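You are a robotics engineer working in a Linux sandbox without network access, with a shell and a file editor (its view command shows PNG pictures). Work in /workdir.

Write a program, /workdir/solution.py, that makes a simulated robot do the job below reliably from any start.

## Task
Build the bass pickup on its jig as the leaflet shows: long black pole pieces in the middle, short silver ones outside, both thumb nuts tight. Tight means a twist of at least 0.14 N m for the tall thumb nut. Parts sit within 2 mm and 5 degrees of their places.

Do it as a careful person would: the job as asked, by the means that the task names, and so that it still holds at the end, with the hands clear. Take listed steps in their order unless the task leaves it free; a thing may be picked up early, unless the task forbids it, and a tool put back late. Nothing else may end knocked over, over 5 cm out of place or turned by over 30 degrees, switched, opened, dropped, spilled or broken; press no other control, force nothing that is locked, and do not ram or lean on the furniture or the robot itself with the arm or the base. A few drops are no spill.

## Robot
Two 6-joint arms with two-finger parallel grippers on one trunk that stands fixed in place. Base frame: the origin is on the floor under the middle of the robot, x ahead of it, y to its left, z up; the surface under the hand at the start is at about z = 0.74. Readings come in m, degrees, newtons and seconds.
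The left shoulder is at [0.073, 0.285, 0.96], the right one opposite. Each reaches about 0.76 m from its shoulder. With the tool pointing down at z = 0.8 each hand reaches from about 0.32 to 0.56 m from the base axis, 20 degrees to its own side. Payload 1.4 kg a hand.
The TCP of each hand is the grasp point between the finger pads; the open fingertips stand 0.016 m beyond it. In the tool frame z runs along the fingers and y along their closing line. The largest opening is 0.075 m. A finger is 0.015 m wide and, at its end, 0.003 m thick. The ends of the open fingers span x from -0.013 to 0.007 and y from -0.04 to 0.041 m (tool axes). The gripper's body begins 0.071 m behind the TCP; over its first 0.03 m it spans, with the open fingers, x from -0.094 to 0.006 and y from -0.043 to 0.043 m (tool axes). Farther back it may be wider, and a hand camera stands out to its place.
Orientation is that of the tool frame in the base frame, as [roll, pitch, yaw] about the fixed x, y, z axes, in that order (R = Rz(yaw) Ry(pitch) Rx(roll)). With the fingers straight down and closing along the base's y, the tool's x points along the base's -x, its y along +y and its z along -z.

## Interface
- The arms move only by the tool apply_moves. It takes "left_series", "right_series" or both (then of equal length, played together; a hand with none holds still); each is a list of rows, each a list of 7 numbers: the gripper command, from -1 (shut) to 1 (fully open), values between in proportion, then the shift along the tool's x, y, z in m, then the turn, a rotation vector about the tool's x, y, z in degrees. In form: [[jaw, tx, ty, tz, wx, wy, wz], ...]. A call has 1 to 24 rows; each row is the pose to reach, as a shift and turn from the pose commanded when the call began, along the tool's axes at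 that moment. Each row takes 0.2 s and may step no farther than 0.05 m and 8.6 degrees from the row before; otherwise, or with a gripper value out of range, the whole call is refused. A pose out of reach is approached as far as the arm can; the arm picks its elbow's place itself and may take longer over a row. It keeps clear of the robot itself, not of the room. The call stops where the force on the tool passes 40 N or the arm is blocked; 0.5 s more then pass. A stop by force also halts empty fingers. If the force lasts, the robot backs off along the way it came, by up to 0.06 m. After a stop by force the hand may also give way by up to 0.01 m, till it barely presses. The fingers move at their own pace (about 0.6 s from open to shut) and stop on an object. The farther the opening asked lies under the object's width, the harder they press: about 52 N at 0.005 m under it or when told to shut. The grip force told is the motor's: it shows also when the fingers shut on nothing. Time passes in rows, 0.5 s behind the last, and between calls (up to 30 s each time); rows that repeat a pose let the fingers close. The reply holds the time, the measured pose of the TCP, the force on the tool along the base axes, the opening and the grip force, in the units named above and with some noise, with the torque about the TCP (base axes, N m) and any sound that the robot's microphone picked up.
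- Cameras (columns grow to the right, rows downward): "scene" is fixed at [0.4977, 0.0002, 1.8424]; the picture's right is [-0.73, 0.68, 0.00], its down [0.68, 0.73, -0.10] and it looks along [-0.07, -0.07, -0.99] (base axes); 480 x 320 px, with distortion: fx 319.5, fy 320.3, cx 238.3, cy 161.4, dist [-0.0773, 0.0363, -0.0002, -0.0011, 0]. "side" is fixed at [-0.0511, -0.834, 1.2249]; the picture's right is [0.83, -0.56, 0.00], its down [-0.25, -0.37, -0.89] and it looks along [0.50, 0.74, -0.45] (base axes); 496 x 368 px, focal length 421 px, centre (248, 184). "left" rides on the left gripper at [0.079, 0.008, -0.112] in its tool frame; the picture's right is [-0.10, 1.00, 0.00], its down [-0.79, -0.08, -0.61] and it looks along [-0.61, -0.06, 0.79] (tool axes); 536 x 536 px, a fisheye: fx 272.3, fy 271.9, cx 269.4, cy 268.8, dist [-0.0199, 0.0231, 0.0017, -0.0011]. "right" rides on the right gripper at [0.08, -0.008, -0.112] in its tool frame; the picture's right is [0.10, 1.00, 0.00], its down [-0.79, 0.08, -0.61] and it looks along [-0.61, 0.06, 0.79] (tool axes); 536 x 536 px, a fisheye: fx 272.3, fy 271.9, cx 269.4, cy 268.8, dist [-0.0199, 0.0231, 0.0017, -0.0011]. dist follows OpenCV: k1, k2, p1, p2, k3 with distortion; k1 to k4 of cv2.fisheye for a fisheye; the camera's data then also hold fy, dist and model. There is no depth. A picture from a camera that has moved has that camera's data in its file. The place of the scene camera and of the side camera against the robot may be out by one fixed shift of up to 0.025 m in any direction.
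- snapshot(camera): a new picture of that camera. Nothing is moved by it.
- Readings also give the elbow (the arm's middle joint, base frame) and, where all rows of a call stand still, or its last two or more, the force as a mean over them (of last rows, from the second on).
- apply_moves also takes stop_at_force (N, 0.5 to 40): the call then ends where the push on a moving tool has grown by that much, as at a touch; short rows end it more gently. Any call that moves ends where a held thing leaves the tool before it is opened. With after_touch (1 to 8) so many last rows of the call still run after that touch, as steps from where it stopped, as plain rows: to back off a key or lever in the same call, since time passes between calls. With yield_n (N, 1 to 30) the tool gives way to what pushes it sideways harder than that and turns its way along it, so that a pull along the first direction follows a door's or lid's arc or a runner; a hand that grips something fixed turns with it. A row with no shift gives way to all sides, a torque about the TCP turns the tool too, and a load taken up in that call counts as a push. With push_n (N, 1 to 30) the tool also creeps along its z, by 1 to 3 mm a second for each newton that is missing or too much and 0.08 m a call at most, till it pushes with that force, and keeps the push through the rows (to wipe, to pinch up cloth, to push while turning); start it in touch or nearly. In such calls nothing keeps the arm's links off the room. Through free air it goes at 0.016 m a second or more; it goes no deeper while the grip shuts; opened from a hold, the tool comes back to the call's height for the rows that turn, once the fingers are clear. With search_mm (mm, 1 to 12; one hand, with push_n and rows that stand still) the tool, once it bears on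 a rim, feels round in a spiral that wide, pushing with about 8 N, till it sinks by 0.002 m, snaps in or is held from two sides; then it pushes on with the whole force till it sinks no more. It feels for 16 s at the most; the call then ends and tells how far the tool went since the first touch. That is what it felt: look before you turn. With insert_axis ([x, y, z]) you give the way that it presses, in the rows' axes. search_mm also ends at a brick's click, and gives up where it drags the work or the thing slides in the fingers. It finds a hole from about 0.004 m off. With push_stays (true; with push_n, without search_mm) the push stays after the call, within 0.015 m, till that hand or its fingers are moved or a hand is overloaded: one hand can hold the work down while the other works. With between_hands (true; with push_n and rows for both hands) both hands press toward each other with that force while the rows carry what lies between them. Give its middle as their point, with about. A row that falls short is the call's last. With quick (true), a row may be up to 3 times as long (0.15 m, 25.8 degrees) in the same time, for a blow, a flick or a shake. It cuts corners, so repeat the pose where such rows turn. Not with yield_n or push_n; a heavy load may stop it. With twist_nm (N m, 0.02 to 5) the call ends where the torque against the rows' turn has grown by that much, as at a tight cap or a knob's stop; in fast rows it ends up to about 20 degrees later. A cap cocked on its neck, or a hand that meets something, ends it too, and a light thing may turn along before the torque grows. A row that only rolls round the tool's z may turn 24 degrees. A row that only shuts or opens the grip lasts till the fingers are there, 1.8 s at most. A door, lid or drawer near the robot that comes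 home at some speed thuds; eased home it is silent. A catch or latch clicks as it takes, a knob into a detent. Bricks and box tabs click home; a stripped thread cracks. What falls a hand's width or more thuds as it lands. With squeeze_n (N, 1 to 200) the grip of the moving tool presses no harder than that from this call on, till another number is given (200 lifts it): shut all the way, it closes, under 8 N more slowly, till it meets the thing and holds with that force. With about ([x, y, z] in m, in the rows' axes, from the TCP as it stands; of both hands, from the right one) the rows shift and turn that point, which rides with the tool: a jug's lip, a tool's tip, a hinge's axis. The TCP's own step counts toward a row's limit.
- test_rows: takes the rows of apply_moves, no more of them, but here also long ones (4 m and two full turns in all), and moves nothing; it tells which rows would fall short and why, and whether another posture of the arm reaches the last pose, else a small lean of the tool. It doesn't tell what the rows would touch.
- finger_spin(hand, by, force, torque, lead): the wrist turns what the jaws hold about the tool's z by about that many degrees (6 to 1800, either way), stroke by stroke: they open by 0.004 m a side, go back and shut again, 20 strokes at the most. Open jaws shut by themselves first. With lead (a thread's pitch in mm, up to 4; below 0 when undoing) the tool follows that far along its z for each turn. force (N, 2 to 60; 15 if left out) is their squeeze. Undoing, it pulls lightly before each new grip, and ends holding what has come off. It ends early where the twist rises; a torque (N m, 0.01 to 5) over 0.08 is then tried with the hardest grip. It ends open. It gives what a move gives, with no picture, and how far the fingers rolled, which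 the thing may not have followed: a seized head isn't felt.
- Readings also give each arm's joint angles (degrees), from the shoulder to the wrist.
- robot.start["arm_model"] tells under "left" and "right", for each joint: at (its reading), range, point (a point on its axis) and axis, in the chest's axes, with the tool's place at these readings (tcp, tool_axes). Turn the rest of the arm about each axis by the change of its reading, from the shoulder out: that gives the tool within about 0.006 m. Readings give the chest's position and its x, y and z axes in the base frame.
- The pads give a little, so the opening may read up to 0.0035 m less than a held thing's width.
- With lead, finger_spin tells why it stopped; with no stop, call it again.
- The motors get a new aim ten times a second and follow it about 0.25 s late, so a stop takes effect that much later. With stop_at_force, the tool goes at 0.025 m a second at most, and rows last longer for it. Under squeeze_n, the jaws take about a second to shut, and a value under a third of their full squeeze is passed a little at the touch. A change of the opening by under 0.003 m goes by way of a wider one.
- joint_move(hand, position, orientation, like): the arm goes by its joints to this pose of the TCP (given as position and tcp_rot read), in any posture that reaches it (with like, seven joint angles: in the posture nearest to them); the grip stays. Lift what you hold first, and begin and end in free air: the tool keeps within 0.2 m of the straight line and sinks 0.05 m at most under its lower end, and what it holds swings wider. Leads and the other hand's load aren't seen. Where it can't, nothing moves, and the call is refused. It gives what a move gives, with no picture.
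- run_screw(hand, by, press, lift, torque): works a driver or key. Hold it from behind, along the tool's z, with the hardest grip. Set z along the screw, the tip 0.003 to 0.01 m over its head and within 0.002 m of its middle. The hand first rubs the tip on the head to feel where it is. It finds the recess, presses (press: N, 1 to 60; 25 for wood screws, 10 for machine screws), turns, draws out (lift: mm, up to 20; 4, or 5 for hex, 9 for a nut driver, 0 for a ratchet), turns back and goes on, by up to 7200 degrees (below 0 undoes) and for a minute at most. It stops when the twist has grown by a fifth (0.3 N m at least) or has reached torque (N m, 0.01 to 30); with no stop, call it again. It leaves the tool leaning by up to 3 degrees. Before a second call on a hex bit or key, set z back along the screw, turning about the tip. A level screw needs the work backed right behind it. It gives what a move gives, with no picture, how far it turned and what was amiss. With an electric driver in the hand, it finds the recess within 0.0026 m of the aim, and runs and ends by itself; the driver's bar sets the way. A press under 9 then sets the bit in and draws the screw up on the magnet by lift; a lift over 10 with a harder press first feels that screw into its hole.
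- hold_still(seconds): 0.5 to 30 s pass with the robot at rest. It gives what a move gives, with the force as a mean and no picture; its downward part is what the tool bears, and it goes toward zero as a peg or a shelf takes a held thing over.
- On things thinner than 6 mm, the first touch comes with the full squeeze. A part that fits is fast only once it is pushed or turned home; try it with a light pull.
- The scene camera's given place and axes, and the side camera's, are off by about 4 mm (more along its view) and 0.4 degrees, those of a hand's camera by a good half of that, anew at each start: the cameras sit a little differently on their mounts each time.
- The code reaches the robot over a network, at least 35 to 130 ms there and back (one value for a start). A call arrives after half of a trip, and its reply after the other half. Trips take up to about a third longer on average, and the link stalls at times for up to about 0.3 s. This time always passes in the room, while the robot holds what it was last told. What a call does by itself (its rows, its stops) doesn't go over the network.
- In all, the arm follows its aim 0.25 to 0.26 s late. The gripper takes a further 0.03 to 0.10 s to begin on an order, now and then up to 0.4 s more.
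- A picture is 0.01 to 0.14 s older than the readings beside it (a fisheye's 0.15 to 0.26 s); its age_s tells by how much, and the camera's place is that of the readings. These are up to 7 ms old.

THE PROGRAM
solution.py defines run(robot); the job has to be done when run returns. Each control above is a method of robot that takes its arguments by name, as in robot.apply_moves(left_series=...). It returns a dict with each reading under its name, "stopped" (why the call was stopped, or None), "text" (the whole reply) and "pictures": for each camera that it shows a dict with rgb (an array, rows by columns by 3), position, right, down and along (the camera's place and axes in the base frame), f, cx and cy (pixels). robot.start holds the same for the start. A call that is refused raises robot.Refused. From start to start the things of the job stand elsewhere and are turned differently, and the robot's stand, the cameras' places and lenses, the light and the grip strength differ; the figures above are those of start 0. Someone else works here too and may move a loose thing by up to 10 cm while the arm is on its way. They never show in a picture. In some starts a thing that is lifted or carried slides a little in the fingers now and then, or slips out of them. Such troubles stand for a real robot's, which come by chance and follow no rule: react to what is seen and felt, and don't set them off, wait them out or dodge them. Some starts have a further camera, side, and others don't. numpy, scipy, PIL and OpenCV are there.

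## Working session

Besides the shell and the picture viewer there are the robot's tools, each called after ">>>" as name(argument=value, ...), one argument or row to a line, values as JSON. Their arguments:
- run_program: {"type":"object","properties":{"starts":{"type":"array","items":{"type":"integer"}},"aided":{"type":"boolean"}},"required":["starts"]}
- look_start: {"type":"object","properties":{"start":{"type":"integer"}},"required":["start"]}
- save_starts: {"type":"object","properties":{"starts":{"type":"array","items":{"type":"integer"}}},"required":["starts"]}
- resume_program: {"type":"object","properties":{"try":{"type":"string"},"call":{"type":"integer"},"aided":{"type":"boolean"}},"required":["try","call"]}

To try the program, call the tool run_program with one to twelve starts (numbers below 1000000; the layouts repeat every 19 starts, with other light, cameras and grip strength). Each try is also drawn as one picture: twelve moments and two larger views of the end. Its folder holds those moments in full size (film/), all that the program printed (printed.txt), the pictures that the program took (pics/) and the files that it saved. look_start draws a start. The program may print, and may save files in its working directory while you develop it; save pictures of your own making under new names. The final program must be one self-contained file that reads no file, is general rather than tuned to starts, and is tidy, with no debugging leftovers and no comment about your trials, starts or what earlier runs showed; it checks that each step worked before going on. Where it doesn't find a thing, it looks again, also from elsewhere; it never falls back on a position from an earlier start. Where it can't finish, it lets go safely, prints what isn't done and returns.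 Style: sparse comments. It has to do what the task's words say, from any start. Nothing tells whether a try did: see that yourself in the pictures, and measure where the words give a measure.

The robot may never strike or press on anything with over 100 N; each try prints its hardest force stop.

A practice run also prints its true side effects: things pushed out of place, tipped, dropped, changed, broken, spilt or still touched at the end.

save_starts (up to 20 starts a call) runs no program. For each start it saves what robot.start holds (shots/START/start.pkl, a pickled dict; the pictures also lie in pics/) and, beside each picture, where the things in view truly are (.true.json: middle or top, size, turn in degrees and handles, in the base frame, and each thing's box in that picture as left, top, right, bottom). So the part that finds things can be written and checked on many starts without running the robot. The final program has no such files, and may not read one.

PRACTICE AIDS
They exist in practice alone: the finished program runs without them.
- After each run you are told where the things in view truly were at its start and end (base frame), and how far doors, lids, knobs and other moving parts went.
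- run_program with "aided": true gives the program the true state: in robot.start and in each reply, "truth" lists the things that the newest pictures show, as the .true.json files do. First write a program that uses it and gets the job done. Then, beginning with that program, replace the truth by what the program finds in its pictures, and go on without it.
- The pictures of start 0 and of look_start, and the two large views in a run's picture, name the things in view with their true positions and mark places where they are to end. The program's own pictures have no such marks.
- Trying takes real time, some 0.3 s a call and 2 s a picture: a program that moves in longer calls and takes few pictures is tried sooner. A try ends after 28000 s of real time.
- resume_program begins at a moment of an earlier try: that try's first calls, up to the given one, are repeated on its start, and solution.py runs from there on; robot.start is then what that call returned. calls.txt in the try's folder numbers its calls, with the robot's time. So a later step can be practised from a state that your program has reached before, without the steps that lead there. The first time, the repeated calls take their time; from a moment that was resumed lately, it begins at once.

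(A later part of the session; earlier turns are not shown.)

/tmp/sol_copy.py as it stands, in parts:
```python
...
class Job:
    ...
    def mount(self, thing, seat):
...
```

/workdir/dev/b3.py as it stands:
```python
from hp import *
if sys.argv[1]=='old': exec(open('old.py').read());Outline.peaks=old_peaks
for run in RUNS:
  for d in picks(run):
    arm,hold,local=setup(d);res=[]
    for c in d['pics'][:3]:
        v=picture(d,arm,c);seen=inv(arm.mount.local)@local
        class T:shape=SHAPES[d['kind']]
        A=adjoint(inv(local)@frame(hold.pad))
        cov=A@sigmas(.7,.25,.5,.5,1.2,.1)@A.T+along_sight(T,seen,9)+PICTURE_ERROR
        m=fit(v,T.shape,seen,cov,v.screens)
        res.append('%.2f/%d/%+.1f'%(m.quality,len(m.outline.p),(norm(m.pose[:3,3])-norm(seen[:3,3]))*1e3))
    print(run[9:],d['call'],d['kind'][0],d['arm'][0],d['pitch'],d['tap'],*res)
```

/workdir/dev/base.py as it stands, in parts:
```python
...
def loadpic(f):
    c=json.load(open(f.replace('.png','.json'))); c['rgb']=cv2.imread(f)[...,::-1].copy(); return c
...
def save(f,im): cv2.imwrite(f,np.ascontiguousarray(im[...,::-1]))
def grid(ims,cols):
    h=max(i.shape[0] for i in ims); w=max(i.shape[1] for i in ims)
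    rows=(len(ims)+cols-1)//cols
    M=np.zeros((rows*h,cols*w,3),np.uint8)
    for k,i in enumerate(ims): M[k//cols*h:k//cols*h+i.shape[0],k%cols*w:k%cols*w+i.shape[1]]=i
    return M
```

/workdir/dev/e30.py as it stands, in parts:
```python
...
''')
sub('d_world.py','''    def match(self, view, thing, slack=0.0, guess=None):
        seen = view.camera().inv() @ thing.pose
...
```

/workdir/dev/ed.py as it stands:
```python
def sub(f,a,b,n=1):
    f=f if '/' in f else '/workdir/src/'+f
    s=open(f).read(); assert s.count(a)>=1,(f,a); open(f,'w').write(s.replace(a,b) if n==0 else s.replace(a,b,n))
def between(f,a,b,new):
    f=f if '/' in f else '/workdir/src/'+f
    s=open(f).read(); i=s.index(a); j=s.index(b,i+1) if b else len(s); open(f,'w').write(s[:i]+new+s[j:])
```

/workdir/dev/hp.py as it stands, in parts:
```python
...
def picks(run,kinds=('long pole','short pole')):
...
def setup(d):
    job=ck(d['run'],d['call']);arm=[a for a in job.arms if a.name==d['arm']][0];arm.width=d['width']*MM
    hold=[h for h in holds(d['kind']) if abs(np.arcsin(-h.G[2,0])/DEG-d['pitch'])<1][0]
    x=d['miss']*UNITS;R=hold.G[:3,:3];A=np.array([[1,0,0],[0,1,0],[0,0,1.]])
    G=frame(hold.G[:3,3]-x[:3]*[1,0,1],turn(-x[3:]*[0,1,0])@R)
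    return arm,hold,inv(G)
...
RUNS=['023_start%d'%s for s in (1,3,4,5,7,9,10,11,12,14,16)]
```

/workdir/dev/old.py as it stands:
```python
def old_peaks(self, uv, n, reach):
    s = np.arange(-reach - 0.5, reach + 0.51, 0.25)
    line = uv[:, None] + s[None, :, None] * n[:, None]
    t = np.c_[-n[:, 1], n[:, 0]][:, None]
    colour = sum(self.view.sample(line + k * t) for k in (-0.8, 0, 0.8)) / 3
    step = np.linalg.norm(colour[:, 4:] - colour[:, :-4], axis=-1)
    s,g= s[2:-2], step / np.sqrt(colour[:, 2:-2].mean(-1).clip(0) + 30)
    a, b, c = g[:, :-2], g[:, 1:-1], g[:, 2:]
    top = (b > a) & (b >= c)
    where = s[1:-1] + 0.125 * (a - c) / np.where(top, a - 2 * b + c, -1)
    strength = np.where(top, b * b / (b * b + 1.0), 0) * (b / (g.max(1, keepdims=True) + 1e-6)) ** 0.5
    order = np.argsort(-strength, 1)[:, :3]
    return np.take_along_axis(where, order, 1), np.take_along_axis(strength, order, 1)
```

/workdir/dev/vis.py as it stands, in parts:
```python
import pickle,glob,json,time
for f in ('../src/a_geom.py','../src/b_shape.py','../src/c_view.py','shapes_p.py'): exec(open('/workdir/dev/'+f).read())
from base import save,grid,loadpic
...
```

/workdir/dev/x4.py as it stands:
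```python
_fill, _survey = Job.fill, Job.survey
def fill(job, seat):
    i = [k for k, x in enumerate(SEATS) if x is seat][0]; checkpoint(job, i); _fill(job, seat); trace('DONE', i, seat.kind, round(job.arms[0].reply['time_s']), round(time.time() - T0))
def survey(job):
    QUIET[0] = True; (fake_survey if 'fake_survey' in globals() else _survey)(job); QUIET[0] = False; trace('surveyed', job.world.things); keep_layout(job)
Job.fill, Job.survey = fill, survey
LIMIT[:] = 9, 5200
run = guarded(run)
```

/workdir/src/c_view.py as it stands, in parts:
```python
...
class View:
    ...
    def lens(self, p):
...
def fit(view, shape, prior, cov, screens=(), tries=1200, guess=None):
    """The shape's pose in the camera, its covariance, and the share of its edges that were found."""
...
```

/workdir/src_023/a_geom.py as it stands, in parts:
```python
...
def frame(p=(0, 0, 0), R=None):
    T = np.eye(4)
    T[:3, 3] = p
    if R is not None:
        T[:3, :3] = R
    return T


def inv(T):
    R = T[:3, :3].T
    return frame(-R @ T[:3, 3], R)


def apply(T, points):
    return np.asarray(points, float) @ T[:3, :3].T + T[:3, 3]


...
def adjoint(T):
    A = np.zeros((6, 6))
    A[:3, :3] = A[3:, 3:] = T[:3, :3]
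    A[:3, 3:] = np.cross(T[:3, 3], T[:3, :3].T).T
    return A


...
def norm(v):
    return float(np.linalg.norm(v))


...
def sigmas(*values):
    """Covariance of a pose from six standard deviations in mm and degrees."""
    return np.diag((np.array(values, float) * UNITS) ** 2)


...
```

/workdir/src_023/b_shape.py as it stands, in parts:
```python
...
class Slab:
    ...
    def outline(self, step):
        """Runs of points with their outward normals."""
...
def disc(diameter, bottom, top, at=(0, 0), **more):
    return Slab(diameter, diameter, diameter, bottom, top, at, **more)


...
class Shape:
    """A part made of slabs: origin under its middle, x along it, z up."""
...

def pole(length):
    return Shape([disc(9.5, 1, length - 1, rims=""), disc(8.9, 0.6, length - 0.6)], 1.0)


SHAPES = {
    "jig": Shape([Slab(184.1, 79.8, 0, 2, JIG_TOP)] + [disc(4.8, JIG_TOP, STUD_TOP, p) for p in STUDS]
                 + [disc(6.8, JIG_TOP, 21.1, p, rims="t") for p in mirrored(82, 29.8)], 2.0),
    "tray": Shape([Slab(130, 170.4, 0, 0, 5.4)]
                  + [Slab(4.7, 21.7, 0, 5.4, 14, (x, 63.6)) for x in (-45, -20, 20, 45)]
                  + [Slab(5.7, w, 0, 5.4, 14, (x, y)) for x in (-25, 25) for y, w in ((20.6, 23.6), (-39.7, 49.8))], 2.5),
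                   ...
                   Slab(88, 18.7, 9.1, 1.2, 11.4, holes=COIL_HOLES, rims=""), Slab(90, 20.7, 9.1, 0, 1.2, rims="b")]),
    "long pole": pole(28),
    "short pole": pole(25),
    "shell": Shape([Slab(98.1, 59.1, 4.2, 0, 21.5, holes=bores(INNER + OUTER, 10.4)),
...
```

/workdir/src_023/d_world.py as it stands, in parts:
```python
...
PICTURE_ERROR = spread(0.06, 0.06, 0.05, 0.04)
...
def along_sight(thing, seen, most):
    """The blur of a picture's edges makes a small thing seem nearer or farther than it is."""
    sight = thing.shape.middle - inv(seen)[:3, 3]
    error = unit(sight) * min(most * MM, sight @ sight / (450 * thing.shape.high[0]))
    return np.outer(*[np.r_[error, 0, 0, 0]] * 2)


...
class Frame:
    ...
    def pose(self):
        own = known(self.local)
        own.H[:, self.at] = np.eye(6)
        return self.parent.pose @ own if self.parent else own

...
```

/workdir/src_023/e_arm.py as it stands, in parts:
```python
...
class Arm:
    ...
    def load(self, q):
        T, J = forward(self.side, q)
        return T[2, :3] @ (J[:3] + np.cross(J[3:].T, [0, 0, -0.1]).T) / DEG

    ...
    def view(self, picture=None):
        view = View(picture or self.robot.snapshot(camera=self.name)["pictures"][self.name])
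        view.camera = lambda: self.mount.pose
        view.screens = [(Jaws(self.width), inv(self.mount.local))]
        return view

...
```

```bash
cd /workdir/dev; python3 - <<'E'
from ed import *
between('/workdir/dev/hp.py','def picture(','RUNS=','''import functools
@functools.cache
def picmap(run):
    calls=[int(l.split()[0]) for l in open('/workdir/runs/%s/calls.txt'%run) if 'snapshot' in l and l.split()[0].isdigit()]
    files=sorted([f for f in glob.glob('/workdir/runs/%s/pics/*.png'%run) if '/000_' not in f],key=lambda f:int(f.split('/')[-1].split('_')[0]))
    return dict(zip(calls,files))
def picture(d,arm,c): return arm.view(loadpic(picmap(d['run'])[c]))
''')
E
(python3 b3.py old > /tmp/b1.txt 2>&1 &  python3 b3.py new > /tmp/b2.txt 2>&1; wait); paste /tmp/b1.txt <(cut -d' ' -f7- /tmp/b2.txt)
```

```text
1 225 l r 20 False 0.58/68/+3.9 0.55/67/+9.3 0.42/68/+9.9	0.60/69/+2.7 0.64/67/+6.8 0.45/67/+7.1
1 411 l r 20 True 0.55/71/+3.3 0.45/70/+7.0 0.40/67/+11.4	0.55/71/+1.9 0.53/70/+5.6 0.45/67/+8.8
1 437 l r 0 True 0.63/47/+5.9 0.54/46/+7.8 0.57/47/+6.2	0.64/47/+4.3 0.58/46/+6.3 0.58/47/+4.6
1 466 l r 20 True 0.55/68/+6.5 0.58/67/+6.0 0.40/68/+6.1	0.71/68/+4.6 0.61/67/+4.9 0.43/68/+4.3
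1 563 s r 15 True 0.52/50/+2.3 0.61/51/-0.4 0.64/51/-0.2	0.53/50/+2.1 0.64/51/-0.5 0.70/51/-0.6
1 590 s r 5 True 0.76/42/+3.8 0.62/43/+1.1 0.68/44/+0.5	0.77/42/+2.5 0.65/43/+0.9 0.69/43/+0.6
1 620 s r 20 True 0.66/60/+1.2 0.48/59/+2.9 0.60/60/+0.7	0.66/60/+0.8 0.53/59/+2.2 0.67/59/+0.7
1 646 s r 20 True 0.56/60/-0.6 0.60/59/+2.2 0.72/62/-2.0	0.58/60/-0.1 0.64/60/+1.3 0.80/61/-1.7
3 244 l l 25 True 0.62/70/+3.4 0.82/72/+5.2 0.71/71/+5.8	0.70/70/+2.5 0.82/71/+2.4 0.72/70/+2.7
3 275 l l 20 False 0.55/69/+3.1 0.57/70/+2.3 0.48/69/+3.8	0.56/69/+2.7 0.60/70/+1.0 0.47/69/+2.9
3 316 l l 30 True 0.77/76/+3.6 0.63/76/+4.0 0.66/75/+2.7	0.82/77/+1.6 0.67/75/+2.2 0.64/75/+1.5
3 341 l l 25 False 0.76/72/+2.6 0.68/70/-0.2 0.60/75/-4.7	0.81/72/+0.9 0.64/71/-0.5 0.60/76/-5.0
3 379 s l 30 True 0.81/68/-0.7 0.66/67/-0.8 0.63/67/-1.9	0.81/68/-0.7 0.64/67/-1.3 0.63/67/-2.3
3 407 s l 25 True 0.59/65/+2.1 0.77/66/+1.6 0.78/66/-0.2	0.59/65/+1.7 0.77/66/+0.9 0.80/66/-0.1
3 431 s l 25 False 0.66/65/-0.9 0.49/66/-0.8 0.62/65/-3.3	0.68/65/-0.9 0.49/65/-0.7 0.64/65/-3.0
3 466 s l 25 True 0.69/64/+0.8 0.82/63/-3.7 0.84/63/-3.4	0.70/64/-0.1 0.81/63/-2.4 0.83/63/-2.3
4 264 l r 20 False 0.48/70/+4.5 0.58/69/+6.4 0.59/69/+6.5	0.49/70/+3.0 0.58/69/+5.2 0.59/69/+5.1
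4 307 l r 20 True 0.49/62/+5.6 0.59/62/+7.0 0.49/62/+6.6	0.49/61/+3.3 0.63/61/+5.0 0.51/61/+5.0
4 351 l r 20 False 0.58/69/+4.9 0.48/69/+5.7 0.66/69/+0.7	0.65/69/+3.0 0.51/68/+4.4 0.66/70/+0.1
4 391 l r 20 True 0.63/67/+5.5 0.51/67/+6.8 0.63/67/+4.2	0.72/68/+3.2 0.54/67/+5.0 0.61/67/+2.7
4 423 s r -5 True 0.59/42/-0.7 0.68/45/-5.2 0.64/45/-5.0	0.61/42/-0.2 0.69/45/-4.6 0.65/45/-4.3
4 464 s r 20 True 0.68/62/+1.0 0.55/64/+0.1 0.69/63/+0.0	0.70/62/+1.1 0.59/63/+0.7 0.68/63/+0.3
4 498 s r 20 True 0.65/62/+0.9 0.67/65/-2.7 0.70/64/-1.4	0.66/62/+0.5 0.76/64/-2.2 0.74/63/-1.0
4 525 s r 20 True 0.73/65/+0.8 0.72/66/-2.2 0.68/65/-1.7	0.74/65/+0.1 0.74/65/-1.6 0.72/65/-1.3
5 233 l r 0 None 0.57/47/+6.6	0.59/47/+4.7
5 248 l r 0 True 0.81/37/+8.6 0.71/36/+8.9 0.66/37/+7.4	0.83/37/+5.4 0.73/36/+6.2 0.63/37/+5.3
5 282 l r 0 True 0.70/32/+6.4 0.66/31/+6.9 0.60/33/+4.4	0.67/34/+4.7 0.61/32/+4.8 0.55/34/+2.5
5 312 l r -5 True 0.68/29/+4.8 0.69/29/+7.7 0.73/30/+4.4	0.73/30/+4.1 0.70/29/+6.6 0.70/31/+3.8
5 348 l r 5 False 0.02/58/-0.3 0.11/49/-15.6 0.12/123/-15.1	0.02/58/-0.4 0.11/49/-15.8 0.12/123/-15.3
5 392 s r 0 True 0.45/39/-2.0 0.69/42/+0.0 0.77/41/-2.1	0.44/39/-2.0 0.73/41/-0.2 0.78/40/-2.0
5 420 s r 5 True 0.69/41/+3.1 0.61/44/-0.1 0.66/44/-0.9	0.68/42/+1.9 0.61/44/+0.0 0.71/43/-0.7
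5 450 s r 20 True 0.55/56/+1.9 0.65/56/+3.3 0.66/57/+0.7	0.59/56/+1.6 0.68/56/+2.5 0.70/57/+1.1
5 479 s r 15 True 0.66/59/+1.0 0.59/59/+0.4 0.73/59/+0.9	0.73/59/+0.7 0.60/59/+0.7 0.73/59/+0.9
7 282 l l 0 True 0.58/33/+3.2 0.53/33/+2.7 0.59/33/+2.4	0.58/33/+0.8 0.50/33/+1.8 0.60/33/+1.4
7 306 l l 5 True 0.74/40/+7.5 0.53/41/+8.7 0.46/43/+4.4	0.73/41/+5.4 0.52/40/+6.8 0.46/43/+3.3
7 338 l l 0 True 0.57/43/+7.3 0.48/42/+6.3 0.54/44/+6.2	0.57/43/+4.8 0.47/44/+3.8 0.55/44/+5.5
7 378 l l 5 True 0.49/49/+6.0 0.55/47/+7.2 0.45/47/+5.5	0.52/49/+4.2 0.56/48/+4.8 0.51/48/+3.4
7 416 s l 0 True 0.45/44/+2.7 0.56/44/+2.2 0.34/42/-5.0	0.48/44/+1.5 0.58/44/+2.2 0.37/42/-4.9
7 449 s l 5 True 0.68/39/+1.8 0.63/40/-1.2 0.66/40/-2.2	0.69/39/+1.5 0.69/40/-0.1 0.70/40/-1.1
7 482 s l 5 True 0.64/34/+3.9 0.82/35/+0.4 0.79/37/-1.2	0.66/34/+2.7 0.83/35/+0.3 0.82/37/-0.8
7 506 s l 5 True 0.55/48/+1.9 0.70/47/-0.3 0.70/48/-1.2	0.57/48/+0.7 0.71/48/-0.5 0.75/48/-1.1
9 242 l l 20 True 0.71/67/+5.0 0.76/67/+5.4 0.63/67/+5.1	0.74/67/+3.8 0.78/68/+3.5 0.63/67/+4.1
9 271 l l 15 True 0.70/60/+5.6 0.54/61/+6.1 0.70/61/+5.1	0.72/60/+4.0 0.53/59/+4.4 0.70/61/+4.4
9 313 l l 25 False 0.59/67/+4.7 0.62/68/+6.0 0.51/66/+6.8	0.65/67/+3.5 0.68/67/+4.4 0.59/66/+5.4
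9 399 l r 35 False 0.49/76/+1.2 0.56/81/+14.7 0.33/74/+1.2	0.58/74/+1.0 0.60/81/+13.1 0.32/75/+0.7
9 449 s l 20 True 0.72/57/+2.1 0.72/58/+2.6 0.71/57/+1.0	0.69/58/+1.5 0.74/58/+2.1 0.70/57/+1.2
9 494 s l 25 False 0.76/63/+2.4 0.70/62/+1.8 0.68/62/+0.7	0.77/63/+1.6 0.71/62/+1.0 0.70/61/+0.8
9 529 s l 25 True 0.54/61/+0.1 0.50/61/-1.6 0.76/62/-1.3	0.52/61/-0.1 0.50/61/-1.2 0.76/61/-0.7
10 258 l r 30 True 0.50/78/+6.4 0.49/77/+5.5 0.55/76/+14.5	0.61/77/+3.9 0.56/76/+4.1 0.58/77/+8.3
10 403 l l 25 True 0.58/67/+3.4 0.59/67/+4.4 0.64/67/+3.2	0.67/67/+1.9 0.71/67/+2.9 0.66/67/+2.3
10 431 l r 25 False 0.58/68/+5.6 0.44/67/+6.3 0.52/67/+3.8	0.60/69/+3.0 0.42/67/+4.5 0.55/68/+2.7
10 488 l r 35 False 0.56/79/+1.3 0.47/80/+3.3 0.32/78/+11.6	0.52/78/+0.4 0.51/80/+2.9 0.37/77/+6.7
10 635 l l 25 True 0.60/68/+3.3 0.55/68/+3.0 0.51/67/+2.4	0.66/70/+1.6 0.61/68/+0.7 0.49/67/+1.4
10 663 l r 25 True 0.58/68/+3.2 0.45/68/+5.8 0.49/70/+4.6	0.59/68/+1.7 0.48/68/+4.8 0.49/70/+3.4
10 696 s r 25 False 0.42/70/+1.0 0.61/71/+1.9 0.60/70/+0.1	0.40/70/+1.5 0.59/71/+1.2 0.61/70/+0.4
10 746 s r 20 None 0.53/61/+0.9	0.50/61/+1.0
10 760 s r 20 True 0.65/60/+1.8 0.64/71/-10.2 0.70/61/-4.1	0.63/60/+1.8 0.70/61/-9.0 0.73/60/-2.9
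10 790 s l 30 False 0.56/67/-0.8 0.66/69/-1.9 0.70/69/-1.7	0.55/68/-0.9 0.66/69/-1.7 0.69/69/-1.6
11 485 l l 25 True 0.57/67/+1.4 0.72/67/+4.5 0.57/66/+5.5	0.64/68/+0.5 0.76/68/+2.9 0.58/67/+3.6
11 510 l r 25 False 0.46/76/+6.2 0.38/76/+7.1 0.27/73/+7.0	0.52/74/+5.5 0.38/75/+5.2 0.25/74/+7.8
11 839 l l 20 True 0.69/66/+4.4 0.62/65/+3.7 0.40/64/+5.9	0.73/66/+2.5 0.63/65/+2.4 0.43/64/+5.1
11 867 l r 30 False 0.57/77/+3.2 0.43/76/+8.7 0.42/77/+2.7	0.58/77/+2.0 0.56/78/+6.5 0.40/77/+1.7
11 1196 l r 30 True 0.44/74/+5.9 0.42/74/+7.4 0.33/74/+9.6	0.51/74/+4.8 0.43/74/+5.2 0.38/74/+15.2
11 1289 s r 25 False 0.52/64/+1.2 0.40/65/-1.2 0.52/64/-2.1	0.53/63/+0.7 0.41/65/-0.9 0.57/63/-2.1
11 1331 s r 20 True 0.64/57/+1.4 0.57/58/-2.7 0.56/59/-2.2	0.69/57/+0.6 0.60/59/-2.5 0.65/58/-2.5
11 1361 s l 25 True 0.64/57/-0.4 0.62/58/-0.3 0.77/58/-1.3	0.63/57/-0.3 0.64/58/-0.3 0.82/58/-0.9
11 1415 s r 25 True 0.29/64/+2.7 0.51/63/+4.9 0.53/65/-0.3	0.30/64/+1.8 0.53/63/+3.9 0.58/65/-0.2
12 337 l r 20 True 0.47/66/+5.3 0.70/65/+6.0 0.59/64/+7.5	0.50/66/+3.6 0.75/66/+3.3 0.62/65/+4.6
12 364 l r 20 True 0.68/65/+4.9 0.46/66/+4.3 0.64/64/+6.7	0.75/66/+2.4 0.48/66/+2.6 0.65/65/+3.4
12 501 l r 20 True 0.60/64/+4.7 0.51/63/+5.1 0.46/65/+5.3	0.61/65/+2.9 0.51/62/+3.5 0.50/64/+3.6
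12 534 l r 20 True 0.69/67/+6.2 0.55/66/+4.6 0.61/67/+4.5	0.78/68/+3.6 0.57/65/+2.9 0.63/66/+2.8
12 681 s r 15 True 0.51/56/-0.4 0.78/58/-2.1 0.77/59/-2.6	0.50/55/-0.8 0.78/57/-1.8 0.78/58/-2.1
12 712 s r 0 True 0.71/32/-0.8 0.79/33/-0.2 0.79/33/-0.2	0.71/32/-1.1 0.80/33/-0.5 0.79/32/-0.7
12 740 s r 20 True 0.80/54/+1.1 0.49/55/-1.9 0.73/55/-1.0	0.81/54/+0.4 0.48/55/-0.9 0.72/54/-0.9
12 771 s r 20 False 0.70/64/+1.0 0.68/65/-1.0 0.68/65/-0.6	0.70/64/+0.2 0.69/64/-0.7 0.72/65/-0.3
14 226 l l 20 True 0.65/65/+6.3 0.72/65/+6.6 0.62/64/+6.8	0.68/64/+5.1 0.75/64/+5.2 0.62/64/+6.0
14 256 l l 0 True 0.72/37/+3.9 0.66/38/+6.6 0.62/37/+5.6	0.73/39/+2.1 0.65/38/+4.7 0.62/36/+3.7
14 288 l l 20 True 0.61/67/+4.4 0.69/67/+2.6 0.65/66/+2.8	0.62/68/+3.3 0.66/67/+2.4 0.63/66/+3.1
14 361 l l 20 True 0.58/64/+4.1 0.59/65/+2.3 0.60/65/+0.9	0.61/64/+2.7 0.61/65/+1.4 0.61/65/-1.7
14 397 s l 20 True 0.50/62/+2.8 0.54/62/+3.2 0.67/63/-0.1	0.50/62/+2.6 0.55/62/+2.4 0.73/62/-0.2
14 426 s l 15 True 0.62/53/+2.0 0.65/53/+2.4 0.76/55/+1.0	0.62/53/+1.8 0.68/53/+2.1 0.77/54/+1.2
14 451 s l 20 True 0.46/68/+2.9 0.51/67/+2.2 0.73/66/+0.5	0.44/68/+3.4 0.51/67/+1.7 0.77/67/+0.8
14 478 s l 20 True 0.54/67/+1.2 0.77/67/-1.8 0.72/67/-2.1	0.54/67/+0.5 0.80/67/-0.4 0.74/67/-0.8
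16 305 l r 20 True 0.66/64/+5.7 0.64/64/+6.1 0.44/62/+6.1	0.70/64/+3.2 0.68/63/+4.1 0.47/62/+5.0
16 334 l r -5 True 0.71/31/+4.1 0.70/30/+6.2 0.66/32/+4.3	0.70/31/+3.2 0.69/31/+4.5 0.66/32/+3.4
16 366 l r 25 False 0.66/69/+3.7 0.61/70/+5.4 0.45/71/+4.1	0.70/69/+2.8 0.67/69/+4.3 0.50/70/+3.1
16 410 l r 20 False 0.74/67/+4.9 0.43/66/+5.7 0.56/66/+4.9	0.80/67/+2.3 0.48/66/+5.2 0.57/66/+3.4
16 451 s r 20 False 0.78/59/+1.5 0.64/59/-0.5 0.76/59/-0.8	0.79/59/+0.7 0.65/59/-0.3 0.80/59/-0.5
16 497 s r 0 True 0.60/31/+1.7 0.73/32/+0.3 0.70/32/+1.9	0.62/32/+1.6 0.76/31/-0.1 0.72/32/+1.5
16 542 s r 25 False 0.72/65/+0.7 0.49/65/-2.6 0.72/67/-1.2	0.71/65/-0.2 0.53/65/-1.9 0.71/66/-1.3
16 602 s r 20 False 0.55/56/+2.9 0.73/56/+1.3 0.77/56/+0.8	0.51/56/+3.2 0.74/56/+1.2 0.81/56/+1.2
```

```bash
cd /workdir/dev; cat >> hp.py <<'E'
def crop(v,ms,text,k=7,box=None):
    uv=v.lens(apply(ms[0].pose,ms[0].outline.p));c=(uv.min(0)+uv.max(0))/2;x0,y0=int(c[0])-22,int(c[1])-32
    im=cv2.resize((255*(v.rgb[y0:y0+64,x0:x0+44]/255)**.6).astype(np.uint8),None,fx=k,fy=k,interpolation=cv2.INTER_CUBIC)
    for m,col in zip(ms,((0,255,0),(0,200,255))):
        for (u,vv),w in zip(v.lens(apply(m.pose,m.outline.p)),getattr(m.outline,'weight',np.zeros(999))):
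            cv2.circle(im,(int(((u-x0+.5)*k-.5)*16),int(((vv-y0+.5)*k-.5)*16)),14,col if w>.3 else (255,0,0),-1,cv2.LINE_AA,4)
    cv2.putText(im,text,(4,14),0,.45,(255,255,0),1,cv2.LINE_AA);return im
E
cat > b4.py <<'E'
from hp import *
ims=[]
for s,call,idx in ((11,510,(0,1,2)),(1,225,(0,2)),(10,488,(0,2)),(9,399,(0,1)),(16,410,(1,))):
    d=[d for d in picks('023_start%d'%s) if d['call']==call][0]
    arm,hold,local=setup(d)
    for i in idx:
        c=d['pics'][i];v=picture(d,arm,c);seen=inv(arm.mount.local)@local
        class T:shape=SHAPES[d['kind']]
        A=adjoint(inv(local)@frame(hold.pad))
        cov=A@sigmas(.7,.25,.5,.5,1.2,.1)@A.T+along_sight(T,seen,3)+PICTURE_ERROR
        m=fit(v,T.shape,seen,cov,v.screens)
        ims.append(crop(v,[m],'%d %d p%d %.2f'%(s,c,d['pitch'],m.quality)))
save('../v/a.png',grid(ims,5))
E
python3 b4.py
```

```text
(no output)
```

View /workdir/v/a.png

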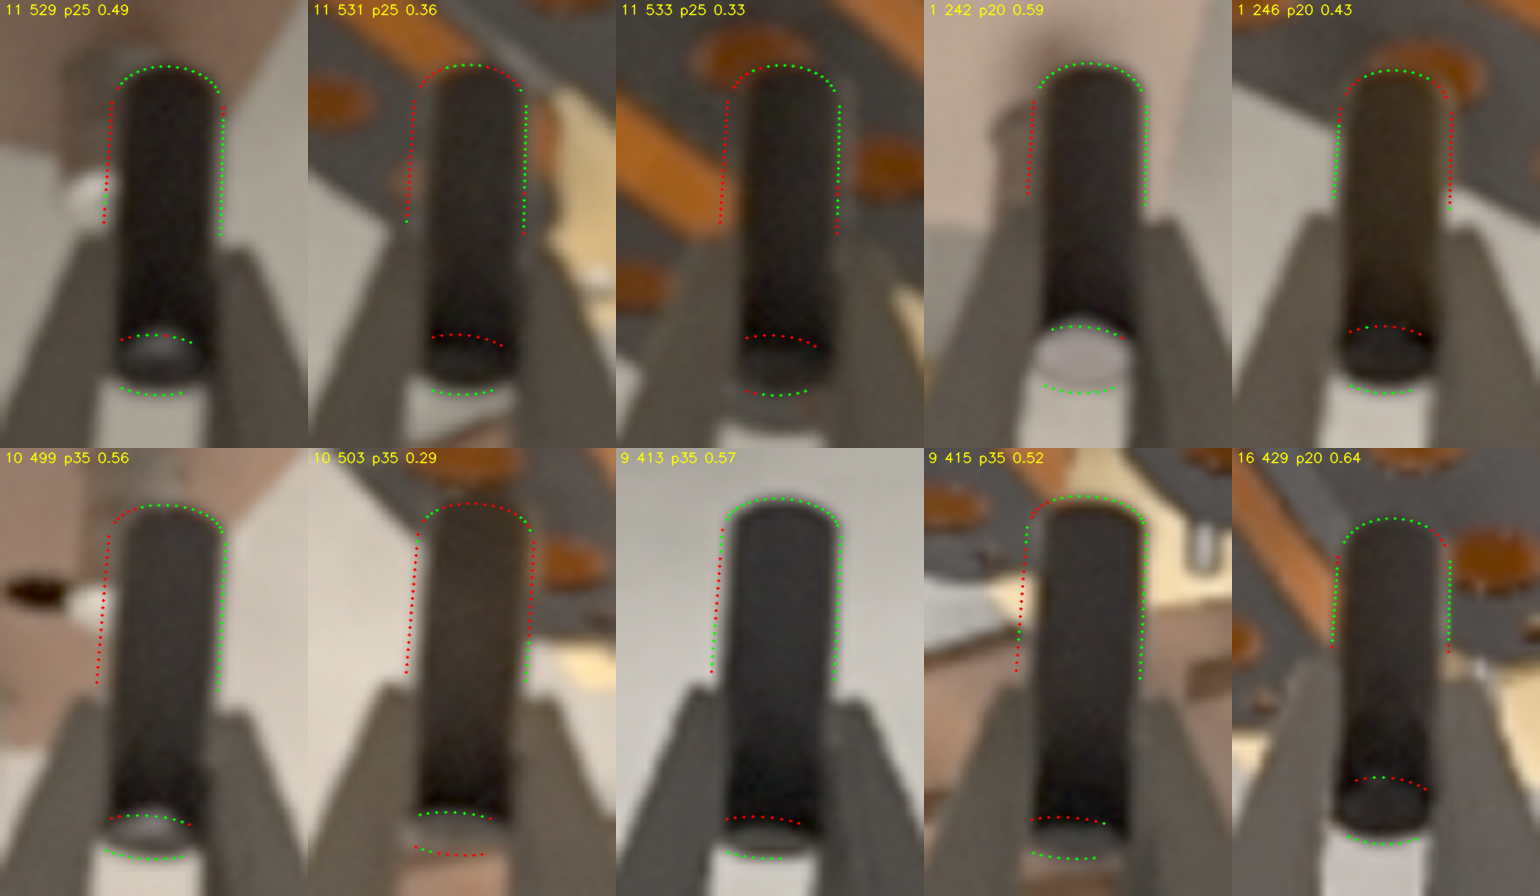

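```bash
cd /workdir/dev; cat > b5.py <<'E'
from hp import *
kind=sys.argv[1];D=[]
for run in RUNS:
  for d in picks(run,(kind,)):
    if d['pitch']<10: continue
    arm,hold,local=setup(d)
    for c in d['pics'][:3:2]: D.append((picture(d,arm,c),inv(arm.mount.local)@local,adjoint(inv(local)@frame(hold.pad))))
L=28 if kind[0]=='l' else 25
def ev(dia,end,cut):
    sh=Shape([disc(dia,1,L-1,rims=""),disc(end,cut,L-cut)],1.0);q=[]
    class T:shape=sh
    for v,seen,A in D:
        m=fit(v,sh,seen,A@sigmas(.7,.25,.5,.5,1.2,.1)@A.T+along_sight(T,seen,1.0)+PICTURE_ERROR,v.screens);q.append((m.quality,(norm(m.pose[:3,3])-norm(seen[:3,3]))*1e3))
    print(kind,dia,end,cut,np.mean(q,0).round(3).tolist(),flush=True)
for dia in (8.7,8.9,9.1,9.3,9.5): ev(dia,min(dia,8.9),.6)
dia=8.9 if L==28 else 9.3
for end,cut in ((8.9,.3),(8.9,.9),(8.5,.3),(8.5,.6),(8.5,0.1),(8.1,.3),(9.3,.6),(9.3,.9)): ev(dia,end,cut)
E
(python3 b5.py 'long pole' > /tmp/b1.txt 2>&1 &  python3 b5.py 'short pole' > /tmp/b2.txt 2>&1; wait); paste /tmp/b1.txt /tmp/b2.txt
```

```text
long pole 8.7 8.7 0.6 [0.663, 0.245]	short pole 8.7 8.7 0.6 [0.528, -0.528]
long pole 8.9 8.9 0.6 [0.647, 0.437]	short pole 8.9 8.9 0.6 [0.567, -0.364]
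long pole 9.1 8.9 0.6 [0.633, 0.494]	short pole 9.1 8.9 0.6 [0.587, -0.344]
long pole 9.3 8.9 0.6 [0.579, 0.454]	short pole 9.3 8.9 0.6 [0.649, -0.162]
long pole 9.5 8.9 0.6 [0.544, 0.432]	short pole 9.5 8.9 0.6 [0.656, -0.08]
long pole 8.9 8.9 0.3 [0.626, 0.631]	short pole 9.3 8.9 0.3 [0.609, 0.258]
long pole 8.9 8.9 0.9 [0.653, 0.016]	short pole 9.3 8.9 0.9 [0.626, -0.708]
long pole 8.9 8.5 0.3 [0.623, 0.561]	short pole 9.3 8.5 0.3 [0.64, 0.095]
long pole 8.9 8.5 0.6 [0.649, 0.178]	short pole 9.3 8.5 0.6 [0.648, -0.487]
long pole 8.9 8.5 0.1 [0.597, 0.725]	short pole 9.3 8.5 0.1 [0.602, 0.347]
long pole 8.9 8.1 0.3 [0.645, 0.397]	short pole 9.3 8.1 0.3 [0.658, -0.207]
long pole 8.9 9.3 0.6 [0.541, 0.572]	short pole 9.3 9.3 0.6 [0.633, 0.073]
long pole 8.9 9.3 0.9 [0.566, 0.257]	short pole 9.3 9.3 0.9 [0.649, -0.429]
```

```bash
cd /workdir/dev; sed -i '/^for dia in/,$d' b5.py; cat >> b5.py <<'E'
for a in (((8.4,8.2,.6),(8.6,8.2,.6),(8.6,8.4,.6),(8.7,8.2,.5),(8.8,8.3,.6),(8.8,8.5,.7),(8.6,8.6,.8),(8.7,7.9,.4),(8.9,8.2,.7)) if L==28 else ((9.4,8.5,.45),(9.4,8.1,.3),(9.5,8.5,.45),(9.5,8.1,.3),(9.5,8.7,.5),(9.6,8.9,.6),(9.4,8.8,.55),(9.4,7.9,.2),(9.4,8.3,.4))): ev(*a)
E
(python3 b5.py 'long pole' > /tmp/b1.txt 2>&1 &  python3 b5.py 'short pole' > /tmp/b2.txt 2>&1; wait); paste /tmp/b1.txt /tmp/b2.txt
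```

```text
long pole 8.4 8.2 0.6 [0.628, -0.38]	short pole 9.4 8.5 0.45 [0.66, -0.151]
long pole 8.6 8.2 0.6 [0.666, -0.161]	short pole 9.4 8.1 0.3 [0.663, -0.167]
long pole 8.6 8.4 0.6 [0.662, -0.076]	short pole 9.5 8.5 0.45 [0.66, -0.097]
long pole 8.7 8.2 0.5 [0.664, 0.079]	short pole 9.5 8.1 0.3 [0.662, -0.113]
long pole 8.8 8.3 0.6 [0.661, -0.002]	short pole 9.5 8.7 0.5 [0.656, -0.039]
long pole 8.8 8.5 0.7 [0.655, -0.029]	short pole 9.6 8.9 0.6 [0.65, -0.035]
long pole 8.6 8.6 0.8 [0.676, -0.196]	short pole 9.4 8.8 0.55 [0.655, -0.107]
long pole 8.7 7.9 0.4 [0.662, 0.012]	short pole 9.4 7.9 0.2 [0.658, -0.12]
long pole 8.9 8.2 0.7 [0.645, -0.283]	short pole 9.4 8.3 0.4 [0.662, -0.202]
```

```bash
cd /workdir/dev; python3 - <<'E'
from ed import *
between('b_shape.py','def pole(length)','SHAPES = {','''def pole(length, body, end, chamfer):
    """The glossy flanks of the black ones mirror what is behind them, so these look thinner than they are."""
    return Shape([disc(body, 1, length - 1, rims=""), disc(end, chamfer, length - chamfer)], 1.0)


''')
sub('b_shape.py','pole(28),','pole(28, 8.7, 8.5, 0.65),')
sub('b_shape.py','pole(25),','pole(25, 9.45, 8.4, 0.4),')
sub('d_world.py','(450 * thing','(800 * thing')
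E
./mk.sh x4.py; python3 b1.py new | grep pole; ./brief.sh 023_start4 | awk '$1>=423 && $1<=465'; echo; ./brief.sh 023_start7 | awk '$1>=416 && $1<=450'; echo;  ./brief.sh 023_start12 | awk '$1>=364 && $1<=682'
```

```text
long pole   q 0.684  out 0.04 144
short pole  q 0.552  out -0.00 141
 423 sits long pole [0.51 0.  ] [-0. -0. -0.] [0. 0. 0.]
 423 DONE 9 long pole 363 1784
 423 way short pole(517,-173,5.6,114,0.3) <right w10@0 p-5 y15 o24 c0.1> <right w10@0 p-5 y15 o24 c0.3> False
 439 grasp [ 0.47 -0.41 -0.7   0.56  0.05  0.02]
 440 width 8.0
 457 aim [-0.11  1.77  3.78  0.66 -1.82  1.18] [-0.21 -0.48  0.3  -0.14  2.1  -0.13]  n=6
 459 tap [ 0.69 -1.84 -6.73 -0.5  -1.97  1.23] True
 460 lowered [-2.92  0.83  9.33  0.31  0.58  0.31]
 461 down [-1.78  1.55  9.78  0.65  0.08  0.17]
 464 sits short pole [0.37 0.4 ] [ 5.78 -0.47  2.59] [8.68 0.7  3.92]
 464 DONE 10 short pole 363 1893
 464 way short pole(537,-229,5.5,112,0.3) <right w10@0 p20 y-105 o24 c0.2> <right w10@0 p20 y150 o24 c0.4> False

 416 sits long pole [0.49 0.61] [-1.04 -0.07 -8.09] [ 0.86  0.33 -7.43]
 416 DONE 9 long pole 632 1749
 416 way short pole(325,60,5.5,97,0.6) <left w10@0 p0 y120 o24 c0.0> <left w10@0 p0 y-15 o24 c0.2> False
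 432 grasp [-1.55 -0.45  0.21  0.41  0.49  0.41]
 433 width 8.3
 442 aim [ 1.18 -2.35 -5.05 -0.4  -0.86 -0.98] [-2.22  7.62  3.98  0.89  1.01  0.11]  n=2
 444 tap [  1.51  -1.32 -12.25  -0.18  -1.23  -1.08] True
 445 lowered [ 0.09 -1.34  3.48 -0.18 -0.37 -0.16]
 446 down [ 0.91 -1.41  1.45 -0.21 -0.54 -0.02]
 449 sits short pole [0.41 0.37] [-5.27 -2.53 -0.32] [-4.36 -1.62  0.14]
 449 DONE 10 short pole 678 1830
 449 way short pole(330,2,5.5,97,0.2) <left w10@0 p5 y-165 o24 c0.0> <left w10@0 p5 y-15 o24 c0.0> False

 364 sits long pole [0.6 0. ] [ 0. -0. -0.] [0. 0. 0.]
 364 DONE 6 long pole 474 1406
 364 way long pole(531,-189,4.8,120,0.4) <right w10@0 p20 y-105 o24 c0.2> <right w10@0 p20 y-90 o24 c0.3> False
 375 grasp [ 0.07  0.37  0.61  0.29 -0.3   0.11]
 376 width 8.1
 398 aim [ 1.63  0.26  3.51  0.11  1.53 -2.28] [-1.07  1.35  0.41  0.19 -2.06  0.25]  n=9
 401 tap [ 2.1   0.05 -3.45 -0.19  1.59 -2.37] True
 402 lowered [ 4.86  1.52 13.05  0.64 -1.54 -0.53]
 403 lowered [ 5.43  0.35 12.68  0.43 -1.65 -0.78]
 404 lowered [ 5.67  0.18 12.14  0.16 -1.86 -0.85]
 405 down [ 6.94  0.05 13.19  0.23 -2.02 -0.89]
 415 aim [2.14 1.45 5.34 0.74 0.26 3.64] [-1.01  0.15 -0.35 -0.22 -0.86 -0.4 ]  n=5
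 418 tap [ 0.59 -0.4  -2.89  0.1   1.05  3.63] True
 419 lowered [ 1.55 -1.   14.43 -1.02 -1.54 -0.43]
 420 lowered [ 1.63 -0.96 14.34 -0.94 -1.56 -0.48]
 421 lowered [ 1.64 -0.96 14.03 -1.01 -1.72 -0.57]
 422 down [ 2.39 -0.34 15.03 -0.95 -1.88 -0.52]
 432 aim [ 1.48  0.2   2.51 -0.29  0.09  2.29] [-1.27  0.91  0.83  0.43 -0.37 -0.25]  n=5
 436 tap [ 1.43 -0.46 -2.66 -0.86  0.31  2.16] True
 437 lowered [ 2.7  -0.68 15.24 -0.98 -1.67 -0.31]
 438 lowered [ 2.82 -0.62 15.19 -0.93 -1.72 -0.38]
 439 lowered [ 3.   -0.62 14.94 -1.06 -2.02 -0.58]
 440 down [ 3.82 -0.39 15.54 -1.05 -2.11 -0.55]
 446 aim [ 2.52  0.99  2.08  0.91 -0.06  1.87] [-1.19 -0.62  1.01 -0.6  -0.15 -0.21]  n=3
 450 tap [ 6.72  1.66 -0.09  0.81 -0.41  1.56] False
 458 aim [-0.25  1.2   3.45  0.15  0.65  3.18] [ 0.06 -0.29  0.44  0.14 -1.09 -0.35]  n=4
 460 tap [-1.15 -0.12 -3.75 -0.32  1.19  3.18] True
 461 lowered [ 2.13 -1.21 12.71 -0.93 -1.14 -0.43]
 462 lowered [ 2.18 -1.19 12.47 -0.96 -1.19 -0.47]
 463 lowered [ 2.27 -0.83 12.42 -0.38 -1.83 -0.54]
 464 down [ 2.82 -0.67 12.96 -0.38 -1.91 -0.52]
 467 sits long pole [0.29 0.61] [ 2.18 -0.08 11.32] [ 4.83  0.93 12.39]
 471 sits long pole [0.27 0.49] [-12.51  -2.76   9.82] [-7.27 -0.09 12.3 ]
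 471 MISHAP the long pole is not in its seat
 472 way long pole(437,-42,37.1,-1,31.3) <right w10@0 p20 y135 o24 c0.3> <right w10@0 p20 y-90 o24 c0.3> False
 500 MISHAP the long pole has moved
 501 way long pole(543,-283,4.8,120,0.2) <right w10@0 p20 y-120 o24 c0.2> <right w10@0 p20 y-90 o24 c0.3> False
 512 grasp [-0.04 -0.53  0.41 -0.39 -0.87 -0.06]
 513 width 8.0
 527 aim [ 1.69  0.97  3.87 -0.22 -1.36 -2.51] [-0.74 -0.07  0.26  0.43  1.05  0.28]  n=5
 529 tap [ 0.71 -0.42 -4.1  -0.72  0.11 -2.49] True
 530 lowered [ 0.78  0.69  3.46 -0.25 -0.39  0.19]
 531 down [ 0.63  0.06  2.72 -0.38  0.53  0.16]
 534 sits long pole [0.51 0.  ] [-0.  0. -0.] [-0.  0.  0.]
 534 DONE 7 long pole 474 2595
 534 way long pole(555,-240,4.7,122,0.2) <right w10@0 p20 y-120 o24 c0.3> <right w10@0 p20 y-30 o24 c0.4> False
 542 grasp [-0.53  0.32  0.6   0.09 -0.26  0.04]
 543 width 8.0
 553 aim [ 2.46 -1.31  6.06 -0.39 -0.16  4.61] [-0.79  0.56 -0.65  0.05 -0.53 -0.51]  n=3
 555 tap [-2.02  0.6  -6.71  0.38  1.32  4.58] True
 556 lowered [-0.29  0.52  3.69  0.4   0.03 -0.06]
 557 down [-0.45  0.27  4.11  0.39 -0.04 -0.14]
 560 sits long pole [0.   0.37] [0.65 6.61 2.96] [3.21 7.45 3.97]
 564 sits long pole [0.59 0.61] [-0.92 -2.16  4.57] [-0.46 -1.33  4.84]
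 564 DONE 8 long pole 474 2732
 564 MISHAP no long pole can be taken
 564 search_at [ 0.44 -0.05  0.77] long pole
 568 search_at [ 0.53 -0.24  0.75] long pole
 572   found long pole(547,-242,4.9,120,1.8) 0.53 -0.97193074 0.16609362
 572 way long pole(547,-242,4.9,120,1.8) <right w10@0 p20 y-120 o24 c0.3> <right w10@0 p20 y-30 o24 c0.3> False
 587 grasp [-0.87  0.52 -0.98  0.09 -0.86 -0.21]
 588 width 0.0
 590 MISHAP the fingers missed the long pole
 591 search_at [ 0.55 -0.24  0.76] long pole
 595 search_at [ 0.53 -0.24  0.75] long pole
 599 search_at [ 0.55 -0.24  0.76] long pole
 603 search_at [ 0.47 -0.17  0.74] long pole
 607 search_at [ 0.47 -0.34  0.74] long pole
 611   found nut(325,-337,0.0,-0,0.1) 0.7 -0.6118116 0.9137159
 611 search_at [ 0.65 -0.17  0.74] long pole
 615 search_at [ 0.65 -0.34  0.74] long pole
 619 search_at [ 0.47 -0.    0.74] long pole
 623 search_at [0.65 0.   0.74] long pole
 629 search_at [ 0.29 -0.17  0.74] long pole
 633 search_at [ 0.29 -0.34  0.74] long pole
 637 search_at [ 0.47 -0.51  0.74] long pole
 641 search_at [ 0.65 -0.51  0.74] long pole
 645 search_at [0.29 0.   0.74] long pole
 649   found long pole(297,2,4.8,80,90.0) 0.56 -1.0566096 -0.070762634
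 649 way long pole(297,2,4.8,80,90.0) <left w10@0 p-40 y180 o24 c1.7> <left w10@0 p-40 y-15 o24 c1.9> False
 658 grasp [ 0.64 -0.18 -0.96  0.05 -0.13 -0.09]
 659 width 8.0
 674 aim [ 0.57  0.41  0.29  0.19 -0.12 -0.7 ] [-0.97 -0.89  1.76 -0.19  0.14  0.08]  n=5
 676 tap [ 0.72  2.46 -4.35  0.81 -0.23 -0.69] True
 677 lowered [-0.94 -2.15  8.44 -0.6   0.74 -0.16]
 678 down [-1.01 -2.25  8.85 -0.7   0.74 -0.16]
 681 sits long pole [0.61 0.25] [-0.07 -0.5   0.05] [-0.04 -0.49  0.06]
 681 DONE 9 long pole 1042 3163
 681 way short pole(490,-205,5.0,119,0.9) <right w10@0 p15 y-60 o24 c0.1> <right w10@0 p15 y-30 o24 c0.3> False
```

```bash
cd /workdir/dev; cat > ov2.py <<'E'
# python3 ov2.py RUN:call,call RUN:call ... [-z zoom] [-b box] [-c cols] [-n]
import sys,pickle,glob,cv2,numpy as np,os
from base import grid,save
a=sys.argv[1:];k=3;box=(215,165,325,295);marks=True;cols=5;pre='023_start'
while '-z' in a:i=a.index('-z');k=float(a[i+1]);del a[i:i+2]
while '-c' in a:i=a.index('-c');cols=int(a[i+1]);del a[i:i+2]
while '-r' in a:i=a.index('-r');pre=a[i+1]+'_start';del a[i:i+2]
while '-b' in a:i=a.index('-b');box=list(map(int,a[i+1].split(',')));del a[i:i+2]
if '-n' in a:a.remove('-n');marks=False
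if os.path.exists('../v/a.png'): os.remove('../v/a.png')
ims=[]
for item in a:
  s,cs=item.split(':');run='/workdir/runs/'+pre+s
  calls=[int(l.split()[0]) for l in open(run+'/calls.txt') if 'snapshot' in l and l.split()[0].isdigit()]
  files=sorted([f for f in glob.glob(run+'/pics/*.png') if '/000_' not in f],key=lambda f:int(f.split('/')[-1].split('_')[0]));pm=dict(zip(calls,files))
  for c in cs.split(','):
    c=max(n for n in calls if n<=int(c));im=cv2.imread(pm[c])[...,::-1];f=f'{run}/ov/{c:04d}.pkl'
    L=pickle.load(open(f,'rb'))[0] if os.path.exists(f) else []
    x0,y0,x1,y1=box
    im=cv2.resize((255*(im[y0:y1,x0:x1]/255)**.7).astype(np.uint8),None,fx=k,fy=k,interpolation=cv2.INTER_CUBIC)
    for kind,p,w,q in L if marks else []:
        for (u,v),ww in zip(p,w): cv2.circle(im,(int(((u-x0+.5)*k-.5)*16),int(((v-y0+.5)*k-.5)*16)),9,(0,255,0) if ww>.3 else (255,0,0),-1,cv2.LINE_AA,4)
    cv2.putText(im,f'{s}:{c} '+' '.join('%s%.2f'%(l[0][:2],l[3]) for l in L[-3:]),(4,14),0,.45,(255,255,0),1,cv2.LINE_AA);ims.append(im)
save('../v/a.png',grid(ims,min(cols,len(ims))))
E
python3 ov2.py 4:442,457,459,461,464 7:435,440,442,446,449 12:398,401,405,422,467
```

```text
(no output)
```

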